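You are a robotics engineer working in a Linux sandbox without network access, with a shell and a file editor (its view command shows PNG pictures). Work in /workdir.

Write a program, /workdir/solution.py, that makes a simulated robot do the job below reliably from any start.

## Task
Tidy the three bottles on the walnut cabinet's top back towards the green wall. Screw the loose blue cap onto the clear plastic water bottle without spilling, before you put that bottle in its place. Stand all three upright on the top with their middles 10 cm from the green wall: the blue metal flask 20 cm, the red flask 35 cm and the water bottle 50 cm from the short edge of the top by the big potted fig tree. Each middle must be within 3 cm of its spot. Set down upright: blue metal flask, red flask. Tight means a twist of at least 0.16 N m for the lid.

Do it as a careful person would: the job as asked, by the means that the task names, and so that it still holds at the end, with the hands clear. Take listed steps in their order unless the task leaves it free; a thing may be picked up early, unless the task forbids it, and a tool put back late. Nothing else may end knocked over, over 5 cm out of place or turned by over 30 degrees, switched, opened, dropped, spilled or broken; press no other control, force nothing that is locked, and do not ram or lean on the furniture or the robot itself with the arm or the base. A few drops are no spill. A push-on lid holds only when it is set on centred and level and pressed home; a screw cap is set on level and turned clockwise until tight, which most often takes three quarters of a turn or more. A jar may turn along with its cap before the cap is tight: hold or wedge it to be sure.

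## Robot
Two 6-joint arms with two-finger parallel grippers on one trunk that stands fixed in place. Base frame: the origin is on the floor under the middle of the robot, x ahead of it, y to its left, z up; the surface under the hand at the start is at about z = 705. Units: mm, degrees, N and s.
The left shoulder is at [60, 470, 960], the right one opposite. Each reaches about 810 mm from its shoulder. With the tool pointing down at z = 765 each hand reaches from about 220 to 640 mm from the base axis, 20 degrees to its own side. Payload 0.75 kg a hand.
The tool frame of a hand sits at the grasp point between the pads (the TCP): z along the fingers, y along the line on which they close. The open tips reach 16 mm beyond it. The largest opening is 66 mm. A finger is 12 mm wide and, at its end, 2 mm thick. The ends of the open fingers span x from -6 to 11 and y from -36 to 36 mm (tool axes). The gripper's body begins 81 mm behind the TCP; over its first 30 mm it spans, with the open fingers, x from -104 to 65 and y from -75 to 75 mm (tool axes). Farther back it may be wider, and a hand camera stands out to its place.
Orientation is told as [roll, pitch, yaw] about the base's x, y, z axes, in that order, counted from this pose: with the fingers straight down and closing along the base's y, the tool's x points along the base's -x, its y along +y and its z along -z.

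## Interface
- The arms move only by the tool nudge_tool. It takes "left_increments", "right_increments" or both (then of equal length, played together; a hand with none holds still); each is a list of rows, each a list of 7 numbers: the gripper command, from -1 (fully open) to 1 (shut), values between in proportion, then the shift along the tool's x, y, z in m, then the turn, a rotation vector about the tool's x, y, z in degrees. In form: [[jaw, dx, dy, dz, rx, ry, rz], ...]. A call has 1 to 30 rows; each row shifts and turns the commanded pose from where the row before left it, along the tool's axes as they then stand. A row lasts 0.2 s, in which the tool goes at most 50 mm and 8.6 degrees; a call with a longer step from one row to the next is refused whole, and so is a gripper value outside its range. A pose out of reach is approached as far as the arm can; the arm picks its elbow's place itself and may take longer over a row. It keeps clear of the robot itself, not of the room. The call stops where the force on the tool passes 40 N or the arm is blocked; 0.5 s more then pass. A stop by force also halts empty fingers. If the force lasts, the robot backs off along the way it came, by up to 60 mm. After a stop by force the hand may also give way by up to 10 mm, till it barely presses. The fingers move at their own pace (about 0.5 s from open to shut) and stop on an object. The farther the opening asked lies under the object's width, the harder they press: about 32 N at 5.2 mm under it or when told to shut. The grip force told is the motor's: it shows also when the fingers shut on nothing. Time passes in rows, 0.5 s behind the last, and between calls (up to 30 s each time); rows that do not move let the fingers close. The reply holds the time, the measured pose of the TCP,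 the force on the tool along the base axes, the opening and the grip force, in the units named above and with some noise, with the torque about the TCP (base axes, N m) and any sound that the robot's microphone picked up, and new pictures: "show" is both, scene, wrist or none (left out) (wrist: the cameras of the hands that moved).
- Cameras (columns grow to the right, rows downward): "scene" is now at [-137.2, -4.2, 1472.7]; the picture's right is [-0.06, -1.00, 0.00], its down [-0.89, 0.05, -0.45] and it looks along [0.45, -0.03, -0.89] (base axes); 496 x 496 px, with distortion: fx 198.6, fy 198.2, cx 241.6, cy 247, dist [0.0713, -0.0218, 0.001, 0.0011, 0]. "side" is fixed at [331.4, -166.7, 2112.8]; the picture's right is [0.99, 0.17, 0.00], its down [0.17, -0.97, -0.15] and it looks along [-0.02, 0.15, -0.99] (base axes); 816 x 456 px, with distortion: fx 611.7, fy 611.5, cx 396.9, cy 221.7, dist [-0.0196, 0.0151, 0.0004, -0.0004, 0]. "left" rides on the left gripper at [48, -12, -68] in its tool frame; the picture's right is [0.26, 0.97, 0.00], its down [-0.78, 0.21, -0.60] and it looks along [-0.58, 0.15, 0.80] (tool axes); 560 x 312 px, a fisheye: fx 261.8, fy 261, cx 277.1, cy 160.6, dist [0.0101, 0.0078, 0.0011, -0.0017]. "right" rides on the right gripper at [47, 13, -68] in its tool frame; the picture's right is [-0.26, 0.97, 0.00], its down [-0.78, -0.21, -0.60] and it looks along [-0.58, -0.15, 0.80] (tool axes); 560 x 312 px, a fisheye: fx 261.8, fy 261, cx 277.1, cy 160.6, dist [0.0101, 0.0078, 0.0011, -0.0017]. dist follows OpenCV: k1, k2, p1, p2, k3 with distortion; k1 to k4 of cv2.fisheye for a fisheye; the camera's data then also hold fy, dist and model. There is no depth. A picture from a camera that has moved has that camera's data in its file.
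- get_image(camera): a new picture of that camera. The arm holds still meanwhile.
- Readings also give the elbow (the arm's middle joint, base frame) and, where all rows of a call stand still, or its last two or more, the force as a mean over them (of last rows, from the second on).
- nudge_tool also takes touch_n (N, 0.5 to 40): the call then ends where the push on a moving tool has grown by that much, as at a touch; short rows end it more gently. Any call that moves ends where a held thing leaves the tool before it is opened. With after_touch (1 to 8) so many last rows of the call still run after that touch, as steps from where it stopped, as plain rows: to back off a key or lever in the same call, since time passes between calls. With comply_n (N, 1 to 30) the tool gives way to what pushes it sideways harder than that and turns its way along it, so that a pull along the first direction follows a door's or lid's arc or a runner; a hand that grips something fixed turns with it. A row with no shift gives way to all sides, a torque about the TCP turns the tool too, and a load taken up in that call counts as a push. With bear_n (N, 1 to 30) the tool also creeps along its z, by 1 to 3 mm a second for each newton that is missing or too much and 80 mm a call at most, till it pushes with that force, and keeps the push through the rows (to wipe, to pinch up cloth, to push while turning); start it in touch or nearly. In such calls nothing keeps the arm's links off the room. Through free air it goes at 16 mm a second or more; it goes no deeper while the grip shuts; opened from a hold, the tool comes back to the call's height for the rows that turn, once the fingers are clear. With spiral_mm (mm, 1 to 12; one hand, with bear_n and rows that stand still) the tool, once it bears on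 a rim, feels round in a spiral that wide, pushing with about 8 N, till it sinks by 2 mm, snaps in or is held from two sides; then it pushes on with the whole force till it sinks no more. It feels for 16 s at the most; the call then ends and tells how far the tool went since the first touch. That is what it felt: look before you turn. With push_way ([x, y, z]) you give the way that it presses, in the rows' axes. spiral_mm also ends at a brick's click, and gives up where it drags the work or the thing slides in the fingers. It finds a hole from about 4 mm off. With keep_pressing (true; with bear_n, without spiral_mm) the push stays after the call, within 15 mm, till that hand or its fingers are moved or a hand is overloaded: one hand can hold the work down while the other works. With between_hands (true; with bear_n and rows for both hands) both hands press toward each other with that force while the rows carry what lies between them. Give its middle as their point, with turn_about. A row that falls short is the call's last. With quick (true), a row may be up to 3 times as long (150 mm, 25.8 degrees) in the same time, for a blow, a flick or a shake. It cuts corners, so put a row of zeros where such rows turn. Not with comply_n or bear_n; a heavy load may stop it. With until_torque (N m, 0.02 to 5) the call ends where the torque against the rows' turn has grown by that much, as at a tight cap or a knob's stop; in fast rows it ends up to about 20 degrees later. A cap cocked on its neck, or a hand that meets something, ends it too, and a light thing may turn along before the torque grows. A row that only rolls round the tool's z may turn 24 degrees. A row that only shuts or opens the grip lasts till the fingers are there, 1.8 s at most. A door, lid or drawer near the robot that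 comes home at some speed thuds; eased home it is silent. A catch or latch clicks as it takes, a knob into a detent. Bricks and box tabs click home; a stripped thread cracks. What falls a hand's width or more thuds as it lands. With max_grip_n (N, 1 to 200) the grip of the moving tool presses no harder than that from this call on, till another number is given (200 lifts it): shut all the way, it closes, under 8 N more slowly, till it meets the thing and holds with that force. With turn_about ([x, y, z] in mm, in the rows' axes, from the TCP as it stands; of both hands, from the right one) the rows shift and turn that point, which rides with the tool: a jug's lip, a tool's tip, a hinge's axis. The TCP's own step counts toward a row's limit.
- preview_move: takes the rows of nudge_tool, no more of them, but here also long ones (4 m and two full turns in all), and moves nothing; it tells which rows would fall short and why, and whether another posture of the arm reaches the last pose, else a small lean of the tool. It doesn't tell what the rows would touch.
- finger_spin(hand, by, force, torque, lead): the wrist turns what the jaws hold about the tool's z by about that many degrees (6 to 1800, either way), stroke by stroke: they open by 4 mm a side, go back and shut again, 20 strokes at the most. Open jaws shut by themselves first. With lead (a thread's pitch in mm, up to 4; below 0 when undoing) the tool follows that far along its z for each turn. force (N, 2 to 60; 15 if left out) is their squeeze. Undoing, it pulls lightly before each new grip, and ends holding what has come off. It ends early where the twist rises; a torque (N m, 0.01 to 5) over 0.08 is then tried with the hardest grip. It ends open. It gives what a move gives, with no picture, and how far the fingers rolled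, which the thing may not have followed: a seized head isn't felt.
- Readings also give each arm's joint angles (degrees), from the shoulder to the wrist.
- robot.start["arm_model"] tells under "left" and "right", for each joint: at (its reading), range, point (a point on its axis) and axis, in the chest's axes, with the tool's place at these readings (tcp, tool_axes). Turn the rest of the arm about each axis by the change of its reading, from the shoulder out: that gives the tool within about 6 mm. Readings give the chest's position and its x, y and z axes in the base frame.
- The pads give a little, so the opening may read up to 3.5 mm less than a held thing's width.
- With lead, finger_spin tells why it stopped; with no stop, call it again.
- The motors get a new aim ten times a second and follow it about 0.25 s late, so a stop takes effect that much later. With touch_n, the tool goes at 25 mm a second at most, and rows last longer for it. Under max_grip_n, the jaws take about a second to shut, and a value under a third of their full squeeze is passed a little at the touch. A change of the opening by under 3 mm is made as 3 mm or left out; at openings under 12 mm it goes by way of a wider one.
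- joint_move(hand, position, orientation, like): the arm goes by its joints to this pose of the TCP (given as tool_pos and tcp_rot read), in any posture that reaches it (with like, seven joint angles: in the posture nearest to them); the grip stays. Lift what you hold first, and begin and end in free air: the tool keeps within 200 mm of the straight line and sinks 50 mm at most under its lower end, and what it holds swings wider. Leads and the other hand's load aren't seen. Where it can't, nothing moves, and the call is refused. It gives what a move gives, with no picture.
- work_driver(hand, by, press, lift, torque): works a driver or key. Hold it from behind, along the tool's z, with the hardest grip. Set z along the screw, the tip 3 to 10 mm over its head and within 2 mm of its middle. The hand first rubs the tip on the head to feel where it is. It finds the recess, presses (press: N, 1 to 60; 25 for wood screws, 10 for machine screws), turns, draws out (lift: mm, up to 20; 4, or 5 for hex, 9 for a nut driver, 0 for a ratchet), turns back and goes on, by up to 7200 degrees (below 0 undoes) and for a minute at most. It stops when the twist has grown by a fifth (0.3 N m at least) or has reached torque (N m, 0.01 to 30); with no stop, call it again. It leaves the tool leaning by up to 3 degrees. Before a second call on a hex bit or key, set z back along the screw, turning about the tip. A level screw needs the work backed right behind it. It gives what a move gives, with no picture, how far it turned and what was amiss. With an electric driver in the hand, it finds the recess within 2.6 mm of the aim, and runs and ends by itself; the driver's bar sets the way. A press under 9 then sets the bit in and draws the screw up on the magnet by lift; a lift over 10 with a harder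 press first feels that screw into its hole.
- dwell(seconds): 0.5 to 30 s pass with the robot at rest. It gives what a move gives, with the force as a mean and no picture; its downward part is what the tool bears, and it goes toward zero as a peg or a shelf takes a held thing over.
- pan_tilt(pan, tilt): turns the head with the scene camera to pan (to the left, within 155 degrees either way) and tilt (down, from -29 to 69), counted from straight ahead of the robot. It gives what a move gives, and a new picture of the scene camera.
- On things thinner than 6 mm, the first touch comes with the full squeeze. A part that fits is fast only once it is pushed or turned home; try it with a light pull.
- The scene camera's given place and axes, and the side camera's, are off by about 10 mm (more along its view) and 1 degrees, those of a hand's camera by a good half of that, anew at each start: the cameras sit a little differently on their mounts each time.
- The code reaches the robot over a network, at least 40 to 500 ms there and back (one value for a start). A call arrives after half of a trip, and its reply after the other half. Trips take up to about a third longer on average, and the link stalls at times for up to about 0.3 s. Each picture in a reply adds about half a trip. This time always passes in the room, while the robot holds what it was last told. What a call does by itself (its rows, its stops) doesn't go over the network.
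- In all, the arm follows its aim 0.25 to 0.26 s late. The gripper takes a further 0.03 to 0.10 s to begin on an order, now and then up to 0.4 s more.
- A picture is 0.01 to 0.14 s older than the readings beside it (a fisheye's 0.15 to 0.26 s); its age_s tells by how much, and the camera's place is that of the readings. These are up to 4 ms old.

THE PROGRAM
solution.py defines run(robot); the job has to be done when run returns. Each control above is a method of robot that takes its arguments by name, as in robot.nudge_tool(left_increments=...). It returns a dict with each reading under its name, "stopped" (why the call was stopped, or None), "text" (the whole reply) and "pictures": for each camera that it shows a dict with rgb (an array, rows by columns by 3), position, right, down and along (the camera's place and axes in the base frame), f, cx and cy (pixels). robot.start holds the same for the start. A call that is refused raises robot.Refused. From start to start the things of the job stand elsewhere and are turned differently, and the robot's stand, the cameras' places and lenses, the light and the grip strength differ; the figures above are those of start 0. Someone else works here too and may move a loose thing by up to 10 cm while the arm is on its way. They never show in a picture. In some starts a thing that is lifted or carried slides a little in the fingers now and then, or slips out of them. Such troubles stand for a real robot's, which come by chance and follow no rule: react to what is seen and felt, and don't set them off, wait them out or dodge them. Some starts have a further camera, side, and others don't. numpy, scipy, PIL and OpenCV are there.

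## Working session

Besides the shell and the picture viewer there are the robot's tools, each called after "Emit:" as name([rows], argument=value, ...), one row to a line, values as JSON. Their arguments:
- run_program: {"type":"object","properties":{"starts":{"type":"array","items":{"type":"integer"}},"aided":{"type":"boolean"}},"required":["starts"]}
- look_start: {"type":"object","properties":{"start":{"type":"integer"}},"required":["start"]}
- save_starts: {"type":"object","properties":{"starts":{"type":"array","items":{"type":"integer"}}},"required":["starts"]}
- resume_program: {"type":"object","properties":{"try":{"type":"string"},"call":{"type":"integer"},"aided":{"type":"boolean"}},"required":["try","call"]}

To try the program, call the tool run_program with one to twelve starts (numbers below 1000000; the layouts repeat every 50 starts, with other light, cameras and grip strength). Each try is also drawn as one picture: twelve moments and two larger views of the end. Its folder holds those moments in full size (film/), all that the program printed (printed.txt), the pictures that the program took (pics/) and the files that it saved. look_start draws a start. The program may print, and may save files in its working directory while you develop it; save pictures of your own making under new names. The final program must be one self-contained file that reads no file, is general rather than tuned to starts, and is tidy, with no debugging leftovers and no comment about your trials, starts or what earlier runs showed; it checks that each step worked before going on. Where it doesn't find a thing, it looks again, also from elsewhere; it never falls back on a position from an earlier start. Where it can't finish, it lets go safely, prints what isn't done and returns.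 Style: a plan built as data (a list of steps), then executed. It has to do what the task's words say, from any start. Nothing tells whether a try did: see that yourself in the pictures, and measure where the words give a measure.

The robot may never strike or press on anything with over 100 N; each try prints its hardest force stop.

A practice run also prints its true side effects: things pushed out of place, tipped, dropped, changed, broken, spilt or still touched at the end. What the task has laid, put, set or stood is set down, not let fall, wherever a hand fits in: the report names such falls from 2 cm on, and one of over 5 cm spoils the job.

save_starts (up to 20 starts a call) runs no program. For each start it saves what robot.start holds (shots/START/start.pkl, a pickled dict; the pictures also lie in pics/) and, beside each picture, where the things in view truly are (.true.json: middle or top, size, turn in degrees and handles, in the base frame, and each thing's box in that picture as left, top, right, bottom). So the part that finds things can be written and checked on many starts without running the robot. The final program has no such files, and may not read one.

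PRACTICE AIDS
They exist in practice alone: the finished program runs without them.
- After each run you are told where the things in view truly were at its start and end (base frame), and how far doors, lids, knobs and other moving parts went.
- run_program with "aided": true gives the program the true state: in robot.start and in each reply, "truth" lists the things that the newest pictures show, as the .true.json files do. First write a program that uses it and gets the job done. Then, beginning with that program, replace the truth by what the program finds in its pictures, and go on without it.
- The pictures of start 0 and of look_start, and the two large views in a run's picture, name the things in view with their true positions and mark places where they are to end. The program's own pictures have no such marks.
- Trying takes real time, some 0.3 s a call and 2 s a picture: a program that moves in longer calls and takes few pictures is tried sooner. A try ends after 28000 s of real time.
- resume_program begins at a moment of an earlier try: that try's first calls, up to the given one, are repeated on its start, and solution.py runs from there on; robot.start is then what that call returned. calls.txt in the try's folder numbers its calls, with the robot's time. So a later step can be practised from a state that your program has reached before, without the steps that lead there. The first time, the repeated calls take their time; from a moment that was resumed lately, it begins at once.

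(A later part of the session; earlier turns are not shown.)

```bash
cd /workdir; cat src/50_arm.py src/55_cal.py src/70_job.py
```

```text
# ---------------------------------------------------------------- one arm

class Arm:
    """Moves one arm by its true joint angles, making up for reading errors, friction and load."""

    FULL_OPENING = 66.0
    STIFFNESS = np.array([0.75, 4.6, 4.0, 0.18, 0.65, 0.18])        # N m per degree
    CLOSE_ENOUGH = np.array([0.04, 0.05, 0.06, 0.15, 0.12, 0.3])

    def __init__(self, robot, side):
        self.robot, self.side = robot, side
        self.links = Links(robot.start, side)
        self.offsets = np.zeros(6)          # true joint angles less the read ones
        self.mount = None                   # the camera's eye and axes in the tool's axes
        self.load = 0.0                     # weight in the hand, N
        self.hold = None                    # what it has picked up
        self.jaw = -1.0
        # How far a joint's command leads the joint while it turns down (first row) or up (second row).
        self.lead = np.array([[-0.2, -1.3, -0.4, -0.15, -0.2, -0.2], [0.2, 0.7, 0.4, 0.15, 0.2, 0.2]])
        self.note(robot.start)
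        self.command = self.read_pose

    def note(self, reply):
        self.reply = reply
        axes = Rotation.from_euler("xyz", self.reading("tcp_rot"), degrees=True).as_matrix() * [-1, 1, -1]
        self.read_pose = self.reading("tool_pos"), axes
        coarse = self.reading("joint angles")[Links.JOINTS]
        fine = self.links.solve(*self.read_pose, np.copysign(1, coarse[4]))
        self.read_q = fine if np.abs(fine - coarse).max() < 0.6 else coarse

    def reading(self, name):
        return np.array(self.reply[f"{self.side}_{name}"], float)

    @property
    def q(self):
        return self.read_q + self.offsets

    @property
    def tcp(self):
        return self.links.pose(self.q)[0]

    @property
    def axes(self):
        return self.links.pose(self.q)[1]

    @property
    def opening(self):
        return float(self.reading("opening"))

    @property
    def held_foot(self):
        return self.tcp + self.axes @ self.hold.foot

    def hull(self):
        return arm_hull(self.links, self.q, self.opening)

    def camera(self):
        """True eye and axes of the hand camera."""
        return self.tcp + self.axes @ self.mount[0], self.axes @ self.mount[1]

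    def send(self, rows, **options):
        """Play rows of nudge_tool and keep track of the commanded pose."""
        for first in range(0, len(rows), 30):
            part = [[self.jaw, *map(float, row)] for row in rows[first:first + 30]]
            self.note(self.robot.nudge_tool(**{f"{self.side}_increments": part}, **options))
            if self.reply["stopped"] or "out of reach" in self.reply["text"]:
                self.command = self.read_pose
                raise Trouble(f"the {self.side} arm was stopped: {self.reply['stopped'] or 'out of reach'}")
            for row in rows[first:first + 30]:
                tcp, axes = self.command
                self.command = tcp + axes @ row[:3] * 1000, axes @ turn(row[3:])

    def rows_to(self, commands):
        """Rows that take the commanded pose through the given joint commands."""
        rows, (tcp, axes) = [], self.command
        for next_tcp, next_axes in zip(*self.links.pose(commands)):
            spin = turn_vector(axes.T @ next_axes)
            count = int(max(np.linalg.norm(next_tcp - tcp) / 48, np.linalg.norm(spin) / 8.4)) + 1
            for k in range(count):
                shift = (axes @ turn(spin * k / count)).T @ (next_tcp - tcp) / count
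                rows.append(np.r_[shift / 1000, spin / count])
            tcp, axes = next_tcp, next_axes
        return rows

    def levers(self, q):
        """Each joint's lever for an upward force at the TCP, in m."""
        rise = self.links.pose(q[..., None, :] + 0.01 * np.eye(6))[0][..., 2] - self.links.pose(q)[0][..., 2:]
        return rise / 1000 / np.radians(0.01)

    def sag(self, q):
        """How far the joints' commands have to lead to bear the load."""
        return self.load * self.levers(q) / self.STIFFNESS

    def softness(self):
        """How far the hand gives way to an upward force, in mm per N."""
        return 1000 * np.sum(np.radians(self.levers(self.q) ** 2 / self.STIFFNESS))

    def follow(self, path, step=40.0, trust=20.0):
        """Go through true joint angles, at most `step` mm a row, and come to rest without strain.

        A miss of up to `trust` mm is put down to friction and is allowed for from then on.
        """
        path = np.vstack([self.q, path])
        still = np.abs(path - path[0]).max(0) < self.CLOSE_ENOUGH
        path[:, still] = path[0, still]
        fine = np.linspace(path[:-1], path[1:], 8, endpoint=False, axis=1).reshape(-1, 6)
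        fine = np.vstack([fine, path[-1]])
        tcp, axes = self.links.pose(fine)
        spins = np.linalg.norm(turn_vector(np.swapaxes(axes[:-1], 1, 2) @ axes[1:]), axis=1)
        effort = np.max([np.linalg.norm(np.diff(tcp, axis=0), axis=1) / step, spins / min(7.5, step / 2),
                         np.abs(np.diff(fine, axis=0)).max(1) / 10], 0)
        rows = np.r_[0, np.cumsum(effort + 1e-6)]
        marks = np.linspace(0, rows[-1], int(rows[-1]) + 2)
        points = np.stack([np.interp(marks, rows, column) for column in fine.T], 1)
        way = np.sign(np.diff(points, axis=0))
        way = np.vstack([way[:1], way, way[-1:], np.zeros(6)])
        points = np.vstack([points, points[-1], points[-1]])
        leads = self.lead.mean(0) + way * np.diff(self.lead, axis=0) / 2
        self.send(self.rows_to(points - self.offsets + leads + self.sag(points)))
        if np.linalg.norm(self.tcp - tcp[-1]) < trust:
            short = np.clip(path[-1] - self.q, -1, 1)
            for joint in np.nonzero(way[-2])[0]:
                self.lead[int(way[-2, joint] > 0), joint] += 0.7 * short[joint]

    def reach(self, tcp, axes):
        q = self.links.solve(np.asarray(tcp, float), axes, np.sign(self.q[4]))
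        if np.isnan(q).any():
            raise Trouble(f"a pose is out of the {self.side} arm's reach")
        return q

    def line(self, tcp, axes):
        """Joint angles along a straight way from the present pose."""
        shares = np.linspace(0, 1, int(np.linalg.norm(tcp - self.tcp) / 15) + 2)[1:]
        spin = turn_vector(axes @ self.axes.T)
        return self.reach(self.tcp + shares[:, None] * (tcp - self.tcp),
                          np.array([turn(share * spin) @ self.axes for share in shares]))

    def glide(self, tcp, axes, step=15.0, within=None):
        """Go straight to a pose; with `within`, correct until the TCP is that near."""
        for _ in range(6 if within else 1):
            self.follow(self.line(tcp, axes), step)
            if within and np.linalg.norm(self.tcp - tcp) < within:
                break

    def descend(self, tcp, axes, step, give):
        """Go straight down in steps; False if the hand is held up by more than `give` on the way."""
        start = self.tcp
        for point in np.linspace(start, tcp, int(np.linalg.norm(tcp - start) / step) + 2)[1:]:
            self.follow(self.line(point, axes), step / 2, trust=give)
            print('DEV   down', point, self.tcp - point, self.reading('force'))
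            if self.tcp[2] - point[2] > give:
                return False
        return True

    def twist(self, angle, pivot, pitch):
        """Roll the hand about a point in its axes, following a thread; gives the twist that it then bears, N m."""
        count = int(abs(angle) / 5.01) + 1
        spin = np.array([0, 0, angle / count])
        shift = pivot - turn(spin) @ pivot + pitch * spin / 360
        self.send([np.r_[shift / 1000, spin]] * count + [np.zeros(6)])
        lag = turn_vector(self.read_pose[1].T @ self.command[1])[2]
        print('DEV twist q6 %.1f lag %.2f Mz %.2f Fz %.1f' % (self.q[5], lag, self.reading("moment")[2], self.reading("force")[2]), self.tcp + self.axes @ pivot)
        return (lag * self.STIFFNESS[5] - self.reading("moment") @ self.axes[:, 2]) / 2

    def relax(self):
        """Stop straining against whatever the hand touches."""
        self.follow(self.q)

    def grip(self, opening, **options):
        """Open to a width, or shut with 0."""
        self.jaw = float(1 - 2 * opening / self.FULL_OPENING)
        self.send([np.zeros(6)] * 4, **options)

    def picture(self):
        """A new picture of the hand camera, placed in the tool's axes as the robot tells it."""
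        self.send([np.zeros(6)], show="wrist")
        view, (tcp, axes) = View(self.reply["pictures"][self.side]), self.read_pose
        return view.placed(axes.T @ (view.eye - tcp), axes.T @ view.axes)

    def cover_fingers(self, view):
        """Mark the fingers and the lens's dark corners in a picture placed in the tool's axes."""
        for side in (-1, 1):
            view.cover((FINGER_OUTLINE + [0, self.opening / 2, 0]) * [1, side, 1], 3)
        rows, columns = np.indices(view.free.shape)
        view.free = view.free & (np.hypot(columns - view.centre[0], rows - view.centre[1]) < 1.08 * view.focal[0])
        return view

    def view(self):
        """A new picture of the hand camera, at its true place in the room."""
        return self.cover_fingers(self.picture().placed(*self.mount)).placed(*self.camera())


# ---------------------------------------------------------------- calibration

# Poses (TCP; heading, pitch, roll) that show the room's edges over a wide range of joint angles.
SIGHTING_POSES = {
    "left": [((240, 370, 1090), (-40, 70, -30)), ((430, 310, 1120), (-50, 60, -90)),
             ((270, 200, 1060), (-30, 40, -30)), ((370, 60, 1060), (20, 60, 60)),
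             ((390, 240, 1080), (70, 40, 60)), ((380, 220, 1040), (110, 90, 90)),
             ((280, 370, 1100), (20, 40, 90)), ((350, 350, 1020), (-10, 80, 80))],
    "right": [((350, -290, 1140), (100, 40, 50)), ((430, -260, 1060), (50, 80, -50)),
              ((230, 10, 1050), (90, 60, -20)), ((300, 40, 1140), (90, 50, 70)),
              ((310, 90, 1130), (60, 40, 90)), ((220, -30, 1070), (-20, 50, -80)),
              ((310, -190, 1050), (-60, 40, -90)), ((230, -270, 1050), (30, 40, -90))]}


def edge_errors(eye, axes, room, ends, lines):
    """Angles by which seen ends of the room's edges miss their planes, in tenths of a degree."""
    normals = room_planes(eye, room)[..., np.arange(len(lines)), lines, :]
    return 10 * np.degrees(np.einsum("nij,nej,ni->ne", axes, ends, normals)).ravel()


def calibrate(arms, sightings, covariances, room):
    """Fit the joints' reading errors, the camera mounts and the room's corner to the sightings.

    A sighting is (arm, read joint angles, room_borders). Gives the room and the edges that fit, per arm.
    """
    spread = np.array([1.5, 1.5, 1.5, 3, 3, 3])
    whiten = [np.linalg.cholesky(np.linalg.inv(covariances[arm])).T / 2 for arm in arms]

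    def room_of(x):
        return Room(room.corner + x[:3], x[3])

    def share(x, arm):
        return x[4 + 12 * arms.index(arm):][:12]

    def mount(x, arm):
        return arm.mount[0] + share(x, arm)[6:9], turn(share(x, arm)[9:]) @ arm.mount[1]

    def cameras(x, arm, read_q):
        tcp, axes = arm.links.pose(read_q + share(x, arm)[:6])
        return tcp + axes @ mount(x, arm)[0], axes @ mount(x, arm)[1]

    def residuals(x):
        priors = [x[:4] / [50, 50, 1.5, 0.2]]
        for arm, white in zip(arms, whiten):
            priors += [share(x, arm)[:6] / spread, white @ share(x, arm)[6:]]
        return np.concatenate(priors + [edge_errors(*cameras(x, arm, read_q), room_of(x), ends, lines)
                                        for arm, (read_q, ends, lines) in found.items()])

    x = np.zeros(28)
    for tolerance in (11, 3, 1):
        found = {}
        for arm, read_q, borders in sightings:
            eye, axes = cameras(x, arm, read_q)
            for line, normal in enumerate(room_planes(eye, room_of(x)) @ axes):
                ends = straight_part(borders[line], normal, tolerance)
                if ends is not None:
                    found.setdefault(arm, []).append((read_q, ends, line))
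        found = {arm: [np.array(column) for column in zip(*rows)] for arm, rows in found.items()}
        x, errors, _ = fit(residuals, x, 28, 1.5, 25)
    good = {arm: int((np.abs(edge_errors(*cameras(x, arm, read_q), room_of(x), ends, lines)) < 4).sum() // 2)
            for arm, (read_q, ends, lines) in found.items()}
    for arm in arms:
        arm.offsets, arm.mount = share(x, arm)[:6], mount(x, arm)
    return room_of(x), good


def place_by_edges(view, room):
    """The change of the head camera's given place that makes the room's edges fall where they are seen."""
    borders, change = room_borders(view), np.zeros(6)
    for tolerance in (5, 1.5):
        guess = view.nudged(change)
        parts = [straight_part(*pair, tolerance) for pair in zip(borders, room_planes(guess.eye, room) @ guess.axes)]
        lines = [line for line in range(3) if parts[line] is not None]
        if not lines:
            break

        def residuals(x):
            moved = view.nudged(x)
            eyes, axes = np.array([moved.eye] * len(lines)), np.array([moved.axes] * len(lines))
            return np.r_[x[:3] / 10, x[3:], edge_errors(eyes, axes, room, np.array([parts[k] for k in lines]), lines)]

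        change = fit(residuals, change, 6, 3.0)[0]
    return change


# ---------------------------------------------------------------- moving about and looking

REST_POSES = {"left": ((240, 430, 1090), (-60, 80, 0)), "right": ((240, -430, 1090), (60, 80, 0))}
LOOKOUTS = [("right", (300, -230, 1020), (20, 100, 0)), ("left", (300, 200, 1020), (-20, 100, 0)),
            ("right", (330, -60, 1020), (50, 95, 0)), ("left", (330, 30, 1020), (-50, 95, 0)),
            ("right", (330, -300, 1020), (-30, 100, 0))]


class Workplace:
    """Both arms and what is known about the room."""

    def __init__(self, robot):
        self.robot = robot
        self.left, self.right = self.arms = [Arm(robot, side) for side in ("left", "right")]
        self.room = None
        self.loose = [BLUE, RED, BOTTLE, CAP]       # what stands on the top by itself
        self.head = None        # correction of the head camera's given place
        self.doubted = {}       # where things stood when a glance seemed to show them moved

    def other(self, arm):
        return self.right if arm is self.left else self.left

    def gap(self, arm, q, but=(), opening=None, room=None):
        """Least clearance of an arm at sets of joint angles, to the room and the other arm."""
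        middles, radii = arm_hull(arm.links, q, opening or arm.opening)
        idle, idle_radii = (room or self.room).hand or self.other(arm).hull()
        to_idle = cdist(middles.reshape(-1, 3), idle) - np.maximum(idle_radii, 10)
        to_idle = (to_idle.min(1).reshape(middles.shape[:-1]) - radii).min(-1)
        return np.minimum((room or self.room).clearance(middles, radii, but), to_idle)

    def rest_q(self, arm):
        tcp, angles = REST_POSES[arm.side]
        return arm.links.solve(np.array(tcp, float), aim(*angles), 1)

    def travel(self, arm, goal):
        """Take an arm through free air to joint angles, by the shortest of some ways that keeps clear."""
        start, rest = arm.q, self.rest_q(arm)
        needed = min(25.0, *(self.gap(arm, np.array([start, goal])) - 4))
        raised = np.array([0, -1.0, 0, 0, 0, 0])
        detours = [[], [rest]]
        if start[4] * goal[4] < 0:      # the wrist bends over to its other side only in the arm's plane
            detours = [[np.array([waist, -15, 115, 0, np.copysign(14, q[4]), 0]) + arm.offsets for q in (start, goal)]
                       for waist in (min(start, goal, key=lambda q: q[4])[0], rest[0])]
        for vias, lift in product(detours, (0, 6, 12, 20)):
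            path = np.array([start, start + lift * raised, *vias, goal + lift * raised, goal])
            if self.gap(arm, np.linspace(path[:-1], path[1:], 16)).min() >= needed:
                arm.follow(path[1:], trust=0)
                if np.abs(arm.q - goal).max() > 8:
                    raise Trouble(f"the {arm.side} arm did not get where it was sent")
                return
        raise Trouble(f"there is no free way for the {arm.side} arm")

    def rest(self, arm):
        if np.abs(arm.q - self.rest_q(arm)).max() > 4:
            self.travel(arm, self.rest_q(arm))

    def head_view(self):
        view = View(self.robot.get_image(camera="scene")["pictures"]["scene"]).nudged(self.head)
        view.cover(block((-100, PLATE_FRONT), (-550, 550), (PLATE_TOP, PLATE_TOP), (2, 2, 1))[[0, 1, 3, 2]], 1)
        for arm in self.arms:
            view.cover_balls(*arm.hull())
        return view

    def find_room(self):
        """Draw the arms back and find the wall and the short edge with the head camera."""
        for arm in self.arms:
            arm.grip(Arm.FULL_OPENING)
            arm.follow(self.rest_q(arm), trust=0)
        for pan, tilt in ((0, 48), (15, 55), (-10, 40)):
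            view = View(self.robot.pan_tilt(pan=pan, tilt=tilt)["pictures"]["scene"])
            self.room = rough_room(view)
            if self.room:
                return view
        raise Trouble("the wall and the top's short edge were not found")

    def find_mount(self, arm):
        """Find where the hand camera sits, from the fingers in front of the wall."""
        inward = -1 if arm is self.left else 1
        for distance, heading, pitch in ((240, 30, 50), (210, 45, 40), (260, 20, 35)):
            tcp = at((self.room.corner[0] - distance, -inward * 150), 1100)
            self.travel(arm, arm.reach(tcp, aim(inward * heading, pitch)))
            fitted = fit_mount(arm.picture(), arm.opening)
            if fitted:
                arm.mount = fitted[0].eye, fitted[0].axes
                return fitted[1]
        raise Trouble(f"the {arm.side} fingers were not found in their camera")

    def calibrate(self):
        """Learn where the hands and the cameras truly are, relative to the wall and the top."""
        head_view = self.find_room()
        sightings, covariances = [], {}
        for arm in self.arms:
            covariances[arm] = self.find_mount(arm)
            for tcp, angles in SIGHTING_POSES[arm.side]:
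                q = arm.reach(tcp, aim(*angles))
                if self.gap(arm, q) > 25:
                    self.travel(arm, q)
                    sightings.append((arm, arm.read_q, room_borders(arm.view())))
            self.rest(arm)
        self.room, good = calibrate(self.arms, sightings, covariances, self.room)
        print('DEV', self.room.corner, self.room.yaw, good.values(), [a.offsets for a in self.arms])
        if min(good.get(arm, 0) for arm in self.arms) < 8:
            raise Trouble("the hand cameras did not see enough of the room's edges")
        self.head = place_by_edges(head_view, self.room)

    def survey(self):
        """With the arms at rest, find the things on the top; look from elsewhere for any that do not show."""
        for arm in self.arms:
            self.rest(arm)
        views, known = [self.head_view(), self.left.view(), self.right.view()], self.room.things
        lookouts = iter(LOOKOUTS)
        while True:
            found = {name: search(views, name, self.room) for name in self.loose}
            print('DEV survey', {name: (foot[:2].round().tolist(), round(float(score), 2)) for name, (foot, score) in found.items()})
            missing = [name for name, (_, score) in found.items() if score < 0.4]
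            self.room.things = {name: known[name] if name in known and apart(known[name], foot) < 12 else foot[:2]
                                for name, (foot, score) in found.items() if name not in missing}
            side, tcp, angles = next(lookouts, (None,) * 3)
            if not missing or not side:
                break
            arm = getattr(self, side)
            self.travel(arm, arm.reach(tcp, aim(*angles)))
            views.append(arm.view())
            self.rest(arm)
        if missing:
            raise Trouble(f"the {missing[0]} was not found")

    def glance(self, arm):
        """Make sure that nothing has been moved since the last survey."""
        views = [self.head_view(), arm.view()]
        for name, xy in self.room.things.items():
            here = best_place(views, name, around(self.room.foot(xy), 12, 3), 6)[1]
            foot, there = best_place(views, name, around(self.room.foot(xy), 112, 4), 6)
            print('DEV glance', name, round(here, 2), round(there, 2), round(apart(foot, xy)), end='; ')
            moved = here < -0.15 or (there > max(here, 0.2) + 0.25 and apart(foot, xy) > 18)
            if moved and not (name in self.doubted and apart(self.doubted[name], xy) < 12):
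                self.doubted[name] = xy
                raise Trouble(f"the {name} is not where it was")

    def sight(self, arm, name, shape, foot):
        """The exact foot of a thing close in front of the hand."""
        exact = measure([arm.view()], shape, foot, 24)
        print('DEV sight #%d' % len(self.robot.log), name, exact)
        if exact is None:
            raise Trouble(f"the {name} is not in front of the {arm.side} hand")
        self.room.things[name] = exact[:2]
        return exact
```

```bash
cd /workdir; cat src/75_carry.py src/78_room.py
```

```text
# ---------------------------------------------------------------- picking up, carrying and setting down

LIFT = 15.0                     # things are carried this high above the top
LEAST_GAP = 8.0                 # between a hand that takes a thing and all else
SAFE_Z = TABLE_Z + 262.0        # from this height of the TCP on, the fingers are above everything
SAFE_Z_FROM_THE_SIDE = TABLE_Z + 310.0      # the same for a level hand, whose camera hangs below it


@dataclass
class Grasp:
    """How a thing is taken."""
    shape: str          # the outline by which it is measured
    height: float       # of the point on its axis that is gripped
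    contact: tuple      # that point in the tool's axes
    overshoot: float    # how much farther forward the fingers come down, where their gap is wider
    standoff: float     # distance from which it is measured
    opening: float
    width: float        # the opening when it is held
    weight: float
    pitches: tuple

    def tcp(self, foot, axes):
        tcp = foot + self.height * UP - axes @ self.contact
        lowest = (tcp + axes @ [9, 0, 16])[..., 2]
        return at(tcp, tcp[..., 2] + np.maximum(foot[..., 2] + 2.5 - lowest, 0))

    def poses(self, foot, axes):
        """The TCP on the way in: clear above, measuring and gripping."""
        tcp = self.tcp(foot, axes)
        look = tcp - self.standoff * axes[..., 2]
        return at(look, np.maximum(look[..., 2], SAFE_Z)), look, tcp


GRASPS = {name: Grasp(name, 177, (7.5, 0, -5), 11, 100, 66, 63, 5.0, (58, 50, 44)) for name in (BLUE, RED)}
GRASPS[RING] = Grasp(RING, 202, (0, 0, 8), 0, 55, 52, 27, 3.5, (90, 75, 62, 50))
GRASPS[CAPPED] = Grasp(CAPPED, 209, (0, 0, 9), 0, 55, 52, 30, 3.5, (90, 75, 62, 50))
GRASPS[CAP] = Grasp(CAP, 9, (0, 0, 10), 0, 55, 46, 30, 0.0, (90, 75, 62))


@dataclass
class Carry:
    """A planned move of a thing: its foot and the tool's axes along the way."""
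    arm: Arm
    name: str
    grasp: Grasp
    feet: np.ndarray
    axes: np.ndarray


@dataclass
class Hold:
    """A thing in a hand: its foot in the tool's axes, and the TCP, axes and leads with which it was taken."""
    name: str
    foot: np.ndarray
    tcp: np.ndarray
    axes: np.ndarray
    lead: np.ndarray


class Handler(Workplace):
    """Moves things about on the top."""

    def grasp_of(self, name):
        if name == BOTTLE:
            return GRASPS[RING if CAP in self.loose else CAPPED]
        return GRASPS[name]

    def best_heading(self, arm, name, xy, pitch, room=None):
        """The heading with which to take or leave a thing at xy, its merit and its clearance."""
        grasp, foot = self.grasp_of(name), self.room.foot(xy)
        swing = np.arange(-160.0, 161, 8) if pitch > 60 else np.arange(-64.0, 65, 8)
        headings = bearing(foot - arm.links.shoulder) + swing
        axes = aim(headings, pitch)
        q = arm.links.solve(np.array(grasp.poses(foot, axes)), axes, 1)
        usable = arm.links.within(q).all(0) & (np.abs(q[..., 3]) < 80).all(0)
        if not usable.any():
            return None, -np.inf, -np.inf
        gaps = self.gap(arm, q[:, usable], [name], grasp.opening, room).min(0)
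        merits = np.minimum(gaps, 35) - np.abs(swing[usable]) * (0.03 if pitch == 90 else 0.12)
        return headings[usable][merits.argmax()], merits.max(), gaps[merits.argmax()]

    def routes(self, name, start, end):
        """Some ways across the top that keep a carried thing off the others, the best first."""
        vias = np.vstack([(start + end) / 2, self.room.spots(20)])
        ways = np.concatenate([np.linspace(start, vias, 12, endpoint=False), np.linspace(vias, end, 13)]).swapaxes(0, 1)
        room = self.room.elbow_room(name, ways)
        spare = np.minimum(room - np.minimum(room[:, :1], room[:, -1:]).clip(max=25), 0).min(1)
        shortfall = np.minimum(room - 40, 0).mean(1)
        cost = apart(start, vias) + apart(vias, end) - 4 * shortfall
        return [ways[k] for k in np.argsort(cost) if spare[k] > -3][:60:3]

    def plan_carry(self, name, end):
        """The best way to move a thing to a place, or None."""
        if self.room.elbow_room(name, end) < 15:
            return None
        grasp, start, options = self.grasp_of(name), self.room.things[name], []
        for arm, pitch in product(self.arms, grasp.pitches):
            (first, *at_start), (last, *at_end) = (self.best_heading(arm, name, xy, pitch) for xy in (start, end))
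            merit, gap = np.minimum(at_start, at_end)
            if gap > LEAST_GAP:
                stretch = max(apart(xy, arm.links.shoulder) for xy in (start, end))
                options.append((merit - 3 * grasp.pitches.index(pitch) - stretch / 25, gap, arm, pitch, first, last))
        ways = self.routes(name, start, end) if options else []
        for (_, gap, arm, pitch, first, last), way in product(sorted(options, key=lambda o: -o[0]), ways):
            radial = bearing(at(way, 0) - arm.links.shoulder)
            axes = aim(radial + np.linspace(first - radial[0], last - radial[-1], len(way)), pitch)
            feet = self.room.foot(way)
            q = arm.links.solve(grasp.tcp(feet, axes) + LIFT * UP, axes, 1)
            if arm.links.within(q, 4).all() and self.gap(arm, q, [name], grasp.width).min() > min(gap, 15) - 2:
                print('DEV plan', name, arm.side, 'pitch', pitch, 'headings', round(first), round(last), 'gap', round(gap), 'via', way[12], 'to', end)
                return Carry(arm, name, grasp, feet, axes)
        return None

    def pick(self, arm, name, axes):
        """Grip a thing where it stands."""
        grasp, foot = self.grasp_of(name), self.room.foot(self.room.things[name])
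        arm.grip(grasp.opening)
        self.travel(arm, arm.reach(grasp.poses(foot, axes)[0], axes))
        self.glance(arm)
        arm.glide(grasp.poses(foot, axes)[1], axes, 25)
        foot = self.sight(arm, name, grasp.shape, foot)
        forward = grasp.overshoot * unit(axes[:, 2] * [1, 1, 0])
        hover = at(grasp.tcp(foot, axes) + forward, foot[2] + HEIGHT[name] + 30)
        arm.glide(hover + 8 * UP, axes, within=2.5)
        arm.glide(hover, axes, 5, within=1.2)
        again = self.sight(arm, name, grasp.shape, foot)
        if apart(again, foot) > 5:
            raise Trouble(f"the {name} has moved")
        tcp = grasp.tcp((foot + again) / 2, axes)
        if not (arm.descend(tcp + forward + 1.5 * grasp.overshoot * UP, axes, 10, 6) and arm.descend(tcp, axes, 10, 6)):
            raise Trouble(f"the fingers did not get round the {name}")
        arm.grip(0)
        print('DEV grip', arm.opening, arm.tcp - tcp)
        arm.hold = Hold(name, arm.axes.T @ (foot - arm.tcp), arm.tcp, axes, arm.lead.copy())
        self.check_hold(arm)

    def still_holds(self, arm):
        return arm.hold is not None and abs(arm.opening - self.grasp_of(arm.hold.name).width) < 5

    def check_hold(self, arm):
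        """Make sure that the thing is still in the hand and, if it is a flask, has not slid down."""
        name = arm.hold.name
        if not self.still_holds(arm):
            raise Trouble(f"the {name} is not in the {arm.side} hand")
        if name in (BLUE, RED):
            view = arm.view()
            mark = outline(("near", name, RADIUS[name], HEIGHT[name] - 12), arm.held_foot, view.eye)
            coloured = sample(view.colours[name].astype(np.float32), view.project(mark[:10]))
            print('DEV mark #%d' % (len(self.robot.log) - 1), np.mean(coloured < 0.5).round(1), end='; ')
            if np.mean(coloured < 0.5) > 0.75:
                raise Trouble(f"the {name} has slid in the {arm.side} hand")

    def set_down(self, arm):
        """Lower what the hand holds until the top bears it; False if it does not meet the top."""
        axes, tcp, height, landed = arm.axes, arm.tcp, arm.hold.tcp[2], False
        self.room.things[arm.hold.name] = arm.held_foot[:2]
        step = np.clip(4 * arm.softness(), 2, 5)
        for depth in np.arange(height + 3 - step, height - 30, -step):
            before = arm.tcp[2]
            arm.follow(arm.line(at(tcp, depth), axes), 4, trust=0)
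            print('DEV   set', round(depth - height, 1), arm.tcp - at(tcp, height), arm.reading('force'))
            held_up = before - arm.tcp[2] < 0.4 * step and arm.tcp[2] - depth > 1.3 * step
            landed = held_up or arm.reading("force")[2] > 8
            if landed:
                break
        arm.load = 0.0
        arm.relax()
        return landed

    def let_go(self, arm):
        """Open the fingers and rise clear of the things."""
        if arm.hold:
            arm.lead = arm.hold.lead
        opening = self.grasp_of(arm.hold.name).opening if arm.hold else Arm.FULL_OPENING
        if arm.jaw > 0.9:
            arm.grip(opening)
        arm.hold, arm.load = None, 0.0
        tcp, axes = arm.tcp, arm.axes
        clear = SAFE_Z - 10 if axes[2, 2] < -0.5 else SAFE_Z_FROM_THE_SIDE
        if tcp[2] < clear - 5:
            arm.glide(tcp + 25 * UP, axes, 8)
            arm.glide(at(tcp, max(clear, tcp[2] + 35)), axes, 20)

    def move(self, carry):
        """Carry a thing just above the top to its new place and set it down there."""
        arm, name = carry.arm, carry.name
        self.pick(arm, name, carry.axes[0])
        fade = np.linspace(1, 0, len(carry.feet))[:, None]
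        feet = at(carry.feet + fade * (arm.held_foot - carry.feet[0]), arm.held_foot[2] + LIFT)
        tcps = feet - carry.axes @ arm.hold.foot
        arm.load = carry.grasp.weight
        arm.glide(tcps[0], carry.axes[0], 5, within=4)
        print('DEV lifted', arm.tcp - tcps[0], arm.opening)
        legs = int(np.linalg.norm(np.diff(feet, axis=0), axis=1).sum() / 35) + 1
        for leg in np.array_split(np.arange(1, len(feet)), legs):
            self.check_hold(arm)
            arm.follow(arm.reach(tcps[leg], carry.axes[leg]), 12)
            print('DEV leg', arm.tcp - tcps[leg[-1]], arm.opening, arm.reading('force'))
        arm.glide(tcps[-1], carry.axes[-1], 5, within=2.5)
        self.check_hold(arm)
        if not self.set_down(arm):
            raise Trouble(f"the {name} did not meet the top")
        self.let_go(arm)
        self.doubted.clear()


# ---------------------------------------------------------------- making room

HOLD_Z, HOLD_PITCH = TABLE_Z + 158.0, 3.0       # the left hand holds the bottle's shoulder from the side


@dataclass
class Station:
    """A place to cap the bottle, the left hand's heading and balls there, and what has to move first."""
    xy: np.ndarray
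    heading: float
    hand: tuple
    to_move: list
    cost: float


class Arranger(Handler):
    """Decides what goes where."""

    def cap_gap(self, xy, bottle, hand):
        """Clearance for taking the cap at xy from above, while the left hand holds the bottle."""
        return self.best_heading(self.right, CAP, xy, 90, replace(self.room.having(BOTTLE, bottle), hand=hand))[2]

    def stations(self):
        """Places where the bottle can be held and capped, those that take the fewest moves first."""
        room, left, right = self.room, self.left.links, self.right.links
        bare, now = replace(room, things={}), room.things[BOTTLE]
        spots = np.vstack([now, room.spots(20)])
        moved = apart(spots, now) > 0
        down = aim(bearing(room.foot(spots) - right.shoulder), 90)
        usable = right.within(right.solve(at(spots, SAFE_Z + 15), down, 1)) & (apart(spots, right.shoulder) < 550 + 15 * ~moved)
        usable &= (bare.elbow_room(BOTTLE, spots) > 20 + 10 * moved) & (room.from_wall(spots) > 130 + 10 * moved)
        for name, distance in ((BLUE, 110), (RED, 110), (BOTTLE, 55)):
            usable &= apart(spots, room.goal(name)) > distance + 10 * moved
        stations = []
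        for xy, to_move in zip(spots[usable], moved[usable]):
            swing = np.arange(-40.0, 41, 4)
            headings = bearing(room.foot(xy) - left.shoulder) + swing
            q = left.solve(np.array([[at(xy, HOLD_Z)], [at(xy, SAFE_Z_FROM_THE_SIDE)]]), aim(headings, HOLD_PITCH), -1)
            within = left.within(q).all(0) & (np.abs(q[..., 3]) < 70).all(0)
            middles, radii = arm_hull(left, np.nan_to_num(q[0]), Arm.FULL_OPENING)
            needed = 24 if to_move else 15
            gaps = np.array([bare.having(name, room.things[name]).clearance(middles, radii) for name in (BLUE, RED)])
            gaps = np.minimum(gaps, [[apart(xy, room.things[name]) - 70] for name in (BLUE, RED)])
            free = bare.clearance(middles, radii)
            least = np.minimum(np.where(gaps < needed, 40, gaps).min(0), free).clip(max=40)
            costs = np.where(within & (free > needed), (gaps < needed).sum(0) - least / 60 + np.abs(swing) / 200, np.inf)
            k = costs.argmin()
            if np.isfinite(costs[k]):
                names = [name for name, gap in zip((BLUE, RED), gaps[:, k]) if gap < needed] + [BOTTLE] * int(to_move)
                crowding = max(170 - apart(xy, room.things[CAP]), 0) / 300
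                cost = costs[k] + to_move * (0.8 + crowding) + apart(xy, now) / 800
                stations.append(Station(xy, headings[k], (middles[k], radii), names, cost))
        stations = sorted(stations, key=lambda station: station.cost)[:60]
        for station in stations:
            gap = self.cap_gap(room.things[CAP], station.xy, station.hand)
            if gap < (20 if station.to_move else 12):
                station.to_move.insert(0, CAP)
                station.cost += 0.8
            station.cost -= np.clip(gap, 20, 35) / 100
        return sorted(stations, key=lambda station: station.cost)

    def can_take(self, name):
        ways = product(self.arms, self.grasp_of(name).pitches)
        return any(self.best_heading(arm, name, self.room.things[name], pitch)[2] > LEAST_GAP for arm, pitch in ways)

    def can_stand(self, names, things):
        """Whether the named things could be brought to their spots in turn, if things stood as given."""
        room = self.room
        self.room = replace(room, things={name: xy for name, xy in things.items() if name != CAP})
        for name in names:
            possible = self.plan_carry(name, room.goal(name)) is not None
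            if not possible:
                break
            self.room = self.room.having(name, room.goal(name))
        self.room = room
        return possible

    def plan_parking(self, name, suits, helps=None):
        """A move of a thing to a near place that suits, is out of the row's way and best also helps; or None."""
        if not self.can_take(name):
            return None
        room = self.room
        spots = room.spots(20)
        spots = spots[(room.elbow_room(name, spots) > 32) & suits(spots)]
        cost = apart(spots, room.things[name]) - 2 * room.elbow_room(name, spots).clip(max=70)
        for other in FROM_EDGE:
            distance = apart(spots, room.goal(other))
            cost += 1000 * (distance < 65) if other == name else 3 * np.maximum(130 - distance, 0)
        spots, first = spots[np.argsort(cost)], None
        for _ in range(30):
            carry = self.plan_carry(name, spots[0]) if len(spots) else None
            if carry and (not helps or helps(spots[0])):
                return carry
            spots, first = spots[apart(spots, spots[:1]) > 35], first or carry
        return first

    def plan_clearing(self, name, station):
        """A move that brings the bottle to a station or takes another thing out of its way; or None."""
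        def suits(spots):
            if name == CAP:
                return np.array([self.cap_gap(spot, station.xy, station.hand) > 28 for spot in spots], bool)
            middles, radii = station.hand
            low = middles[:, 2] - radii < TABLE_Z + HEIGHT[name] + 35
            gaps = (cdist(spots, middles[low, :2]) - radii[low]).min(1) - RADIUS[name]
            return (gaps > 35) & (apart(spots, station.xy) > 115) & (apart(spots, self.room.things[CAP]) > 150)

        def helps(spot):
            return name == CAP or self.can_stand((BLUE, RED), {**self.room.things, BOTTLE: station.xy, name: spot})

        return self.plan_carry(name, station.xy) if name == BOTTLE else self.plan_parking(name, suits, helps)

    def plan_all(self, station):
        """The moves that make a station ready, or None if one of them cannot be made."""
        room, carries, waiting = self.room, [], list(station.to_move)
        while waiting:
            carry = next(filter(None, (self.plan_clearing(name, station) for name in waiting)), None)
            if not carry:
                break
            carries.append(carry)
            waiting.remove(carry.name)
            self.room = self.room.having(carry.name, carry.feet[-1])
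        self.room = room
        return None if waiting else carries

    def plan_freeing(self, name):
        """A move that takes a close neighbour away from a thing, or else the thing away from them; or None."""
        here = self.room.things[name]
        others = {other: xy for other, xy in self.room.things.items() if other != name}
        near = [other for other in sorted(others, key=lambda other: apart(here, others[other]))
                if apart(here, others[other]) < 170]
        carries = (self.plan_parking(other, lambda spots: apart(spots, here) > 180) for other in near)
        return next(filter(None, carries), None) or self.plan_parking(name, lambda spots: apart(spots, here) > 60)

    def next_for_capping(self):
        """The best station if it is ready, else the next move towards one."""
        stations = self.stations()
        for station in stations[:8] + stations[8::6]:
            carries = self.plan_all(station)
            if carries is not None:
                print('DEV station', station.xy, round(station.heading), station.to_move, round(station.cost, 2))
                return (None, carries[0]) if carries else (station, None)
        carry = self.plan_freeing(BOTTLE if self.can_take(CAP) else CAP)
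        if not carry:
            raise Trouble("there is no room to hold the bottle for capping")
        return None, carry

    def make_room(self):
        """Move things until the bottle can be held and capped; gives the station."""
        for _ in range(8):
            station, carry = self.next_for_capping()
            if station:
                return station
            self.move(carry)
            self.survey()
        raise Trouble("there is no room to hold the bottle for capping")

    def next_for_placing(self, name):
        """The move of a thing to its spot, or else of another thing that is in its way."""
        things, goal = self.room.things, self.room.goal(name)
        carry = self.plan_carry(name, goal)
        for other in reversed(FROM_EDGE):
            if not carry and other != name and self.can_stand([name], {n: things[n] for n in things if n != other}):
                carry = self.plan_parking(other, lambda spots: apart(spots, things[other]) > 50,
                                          lambda spot: self.can_stand([name], {**things, other: spot}))
        carry = carry or self.plan_freeing(name)
        if not carry:
            raise Trouble(f"there is no way to bring the {name} to its spot")
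        return carry
```

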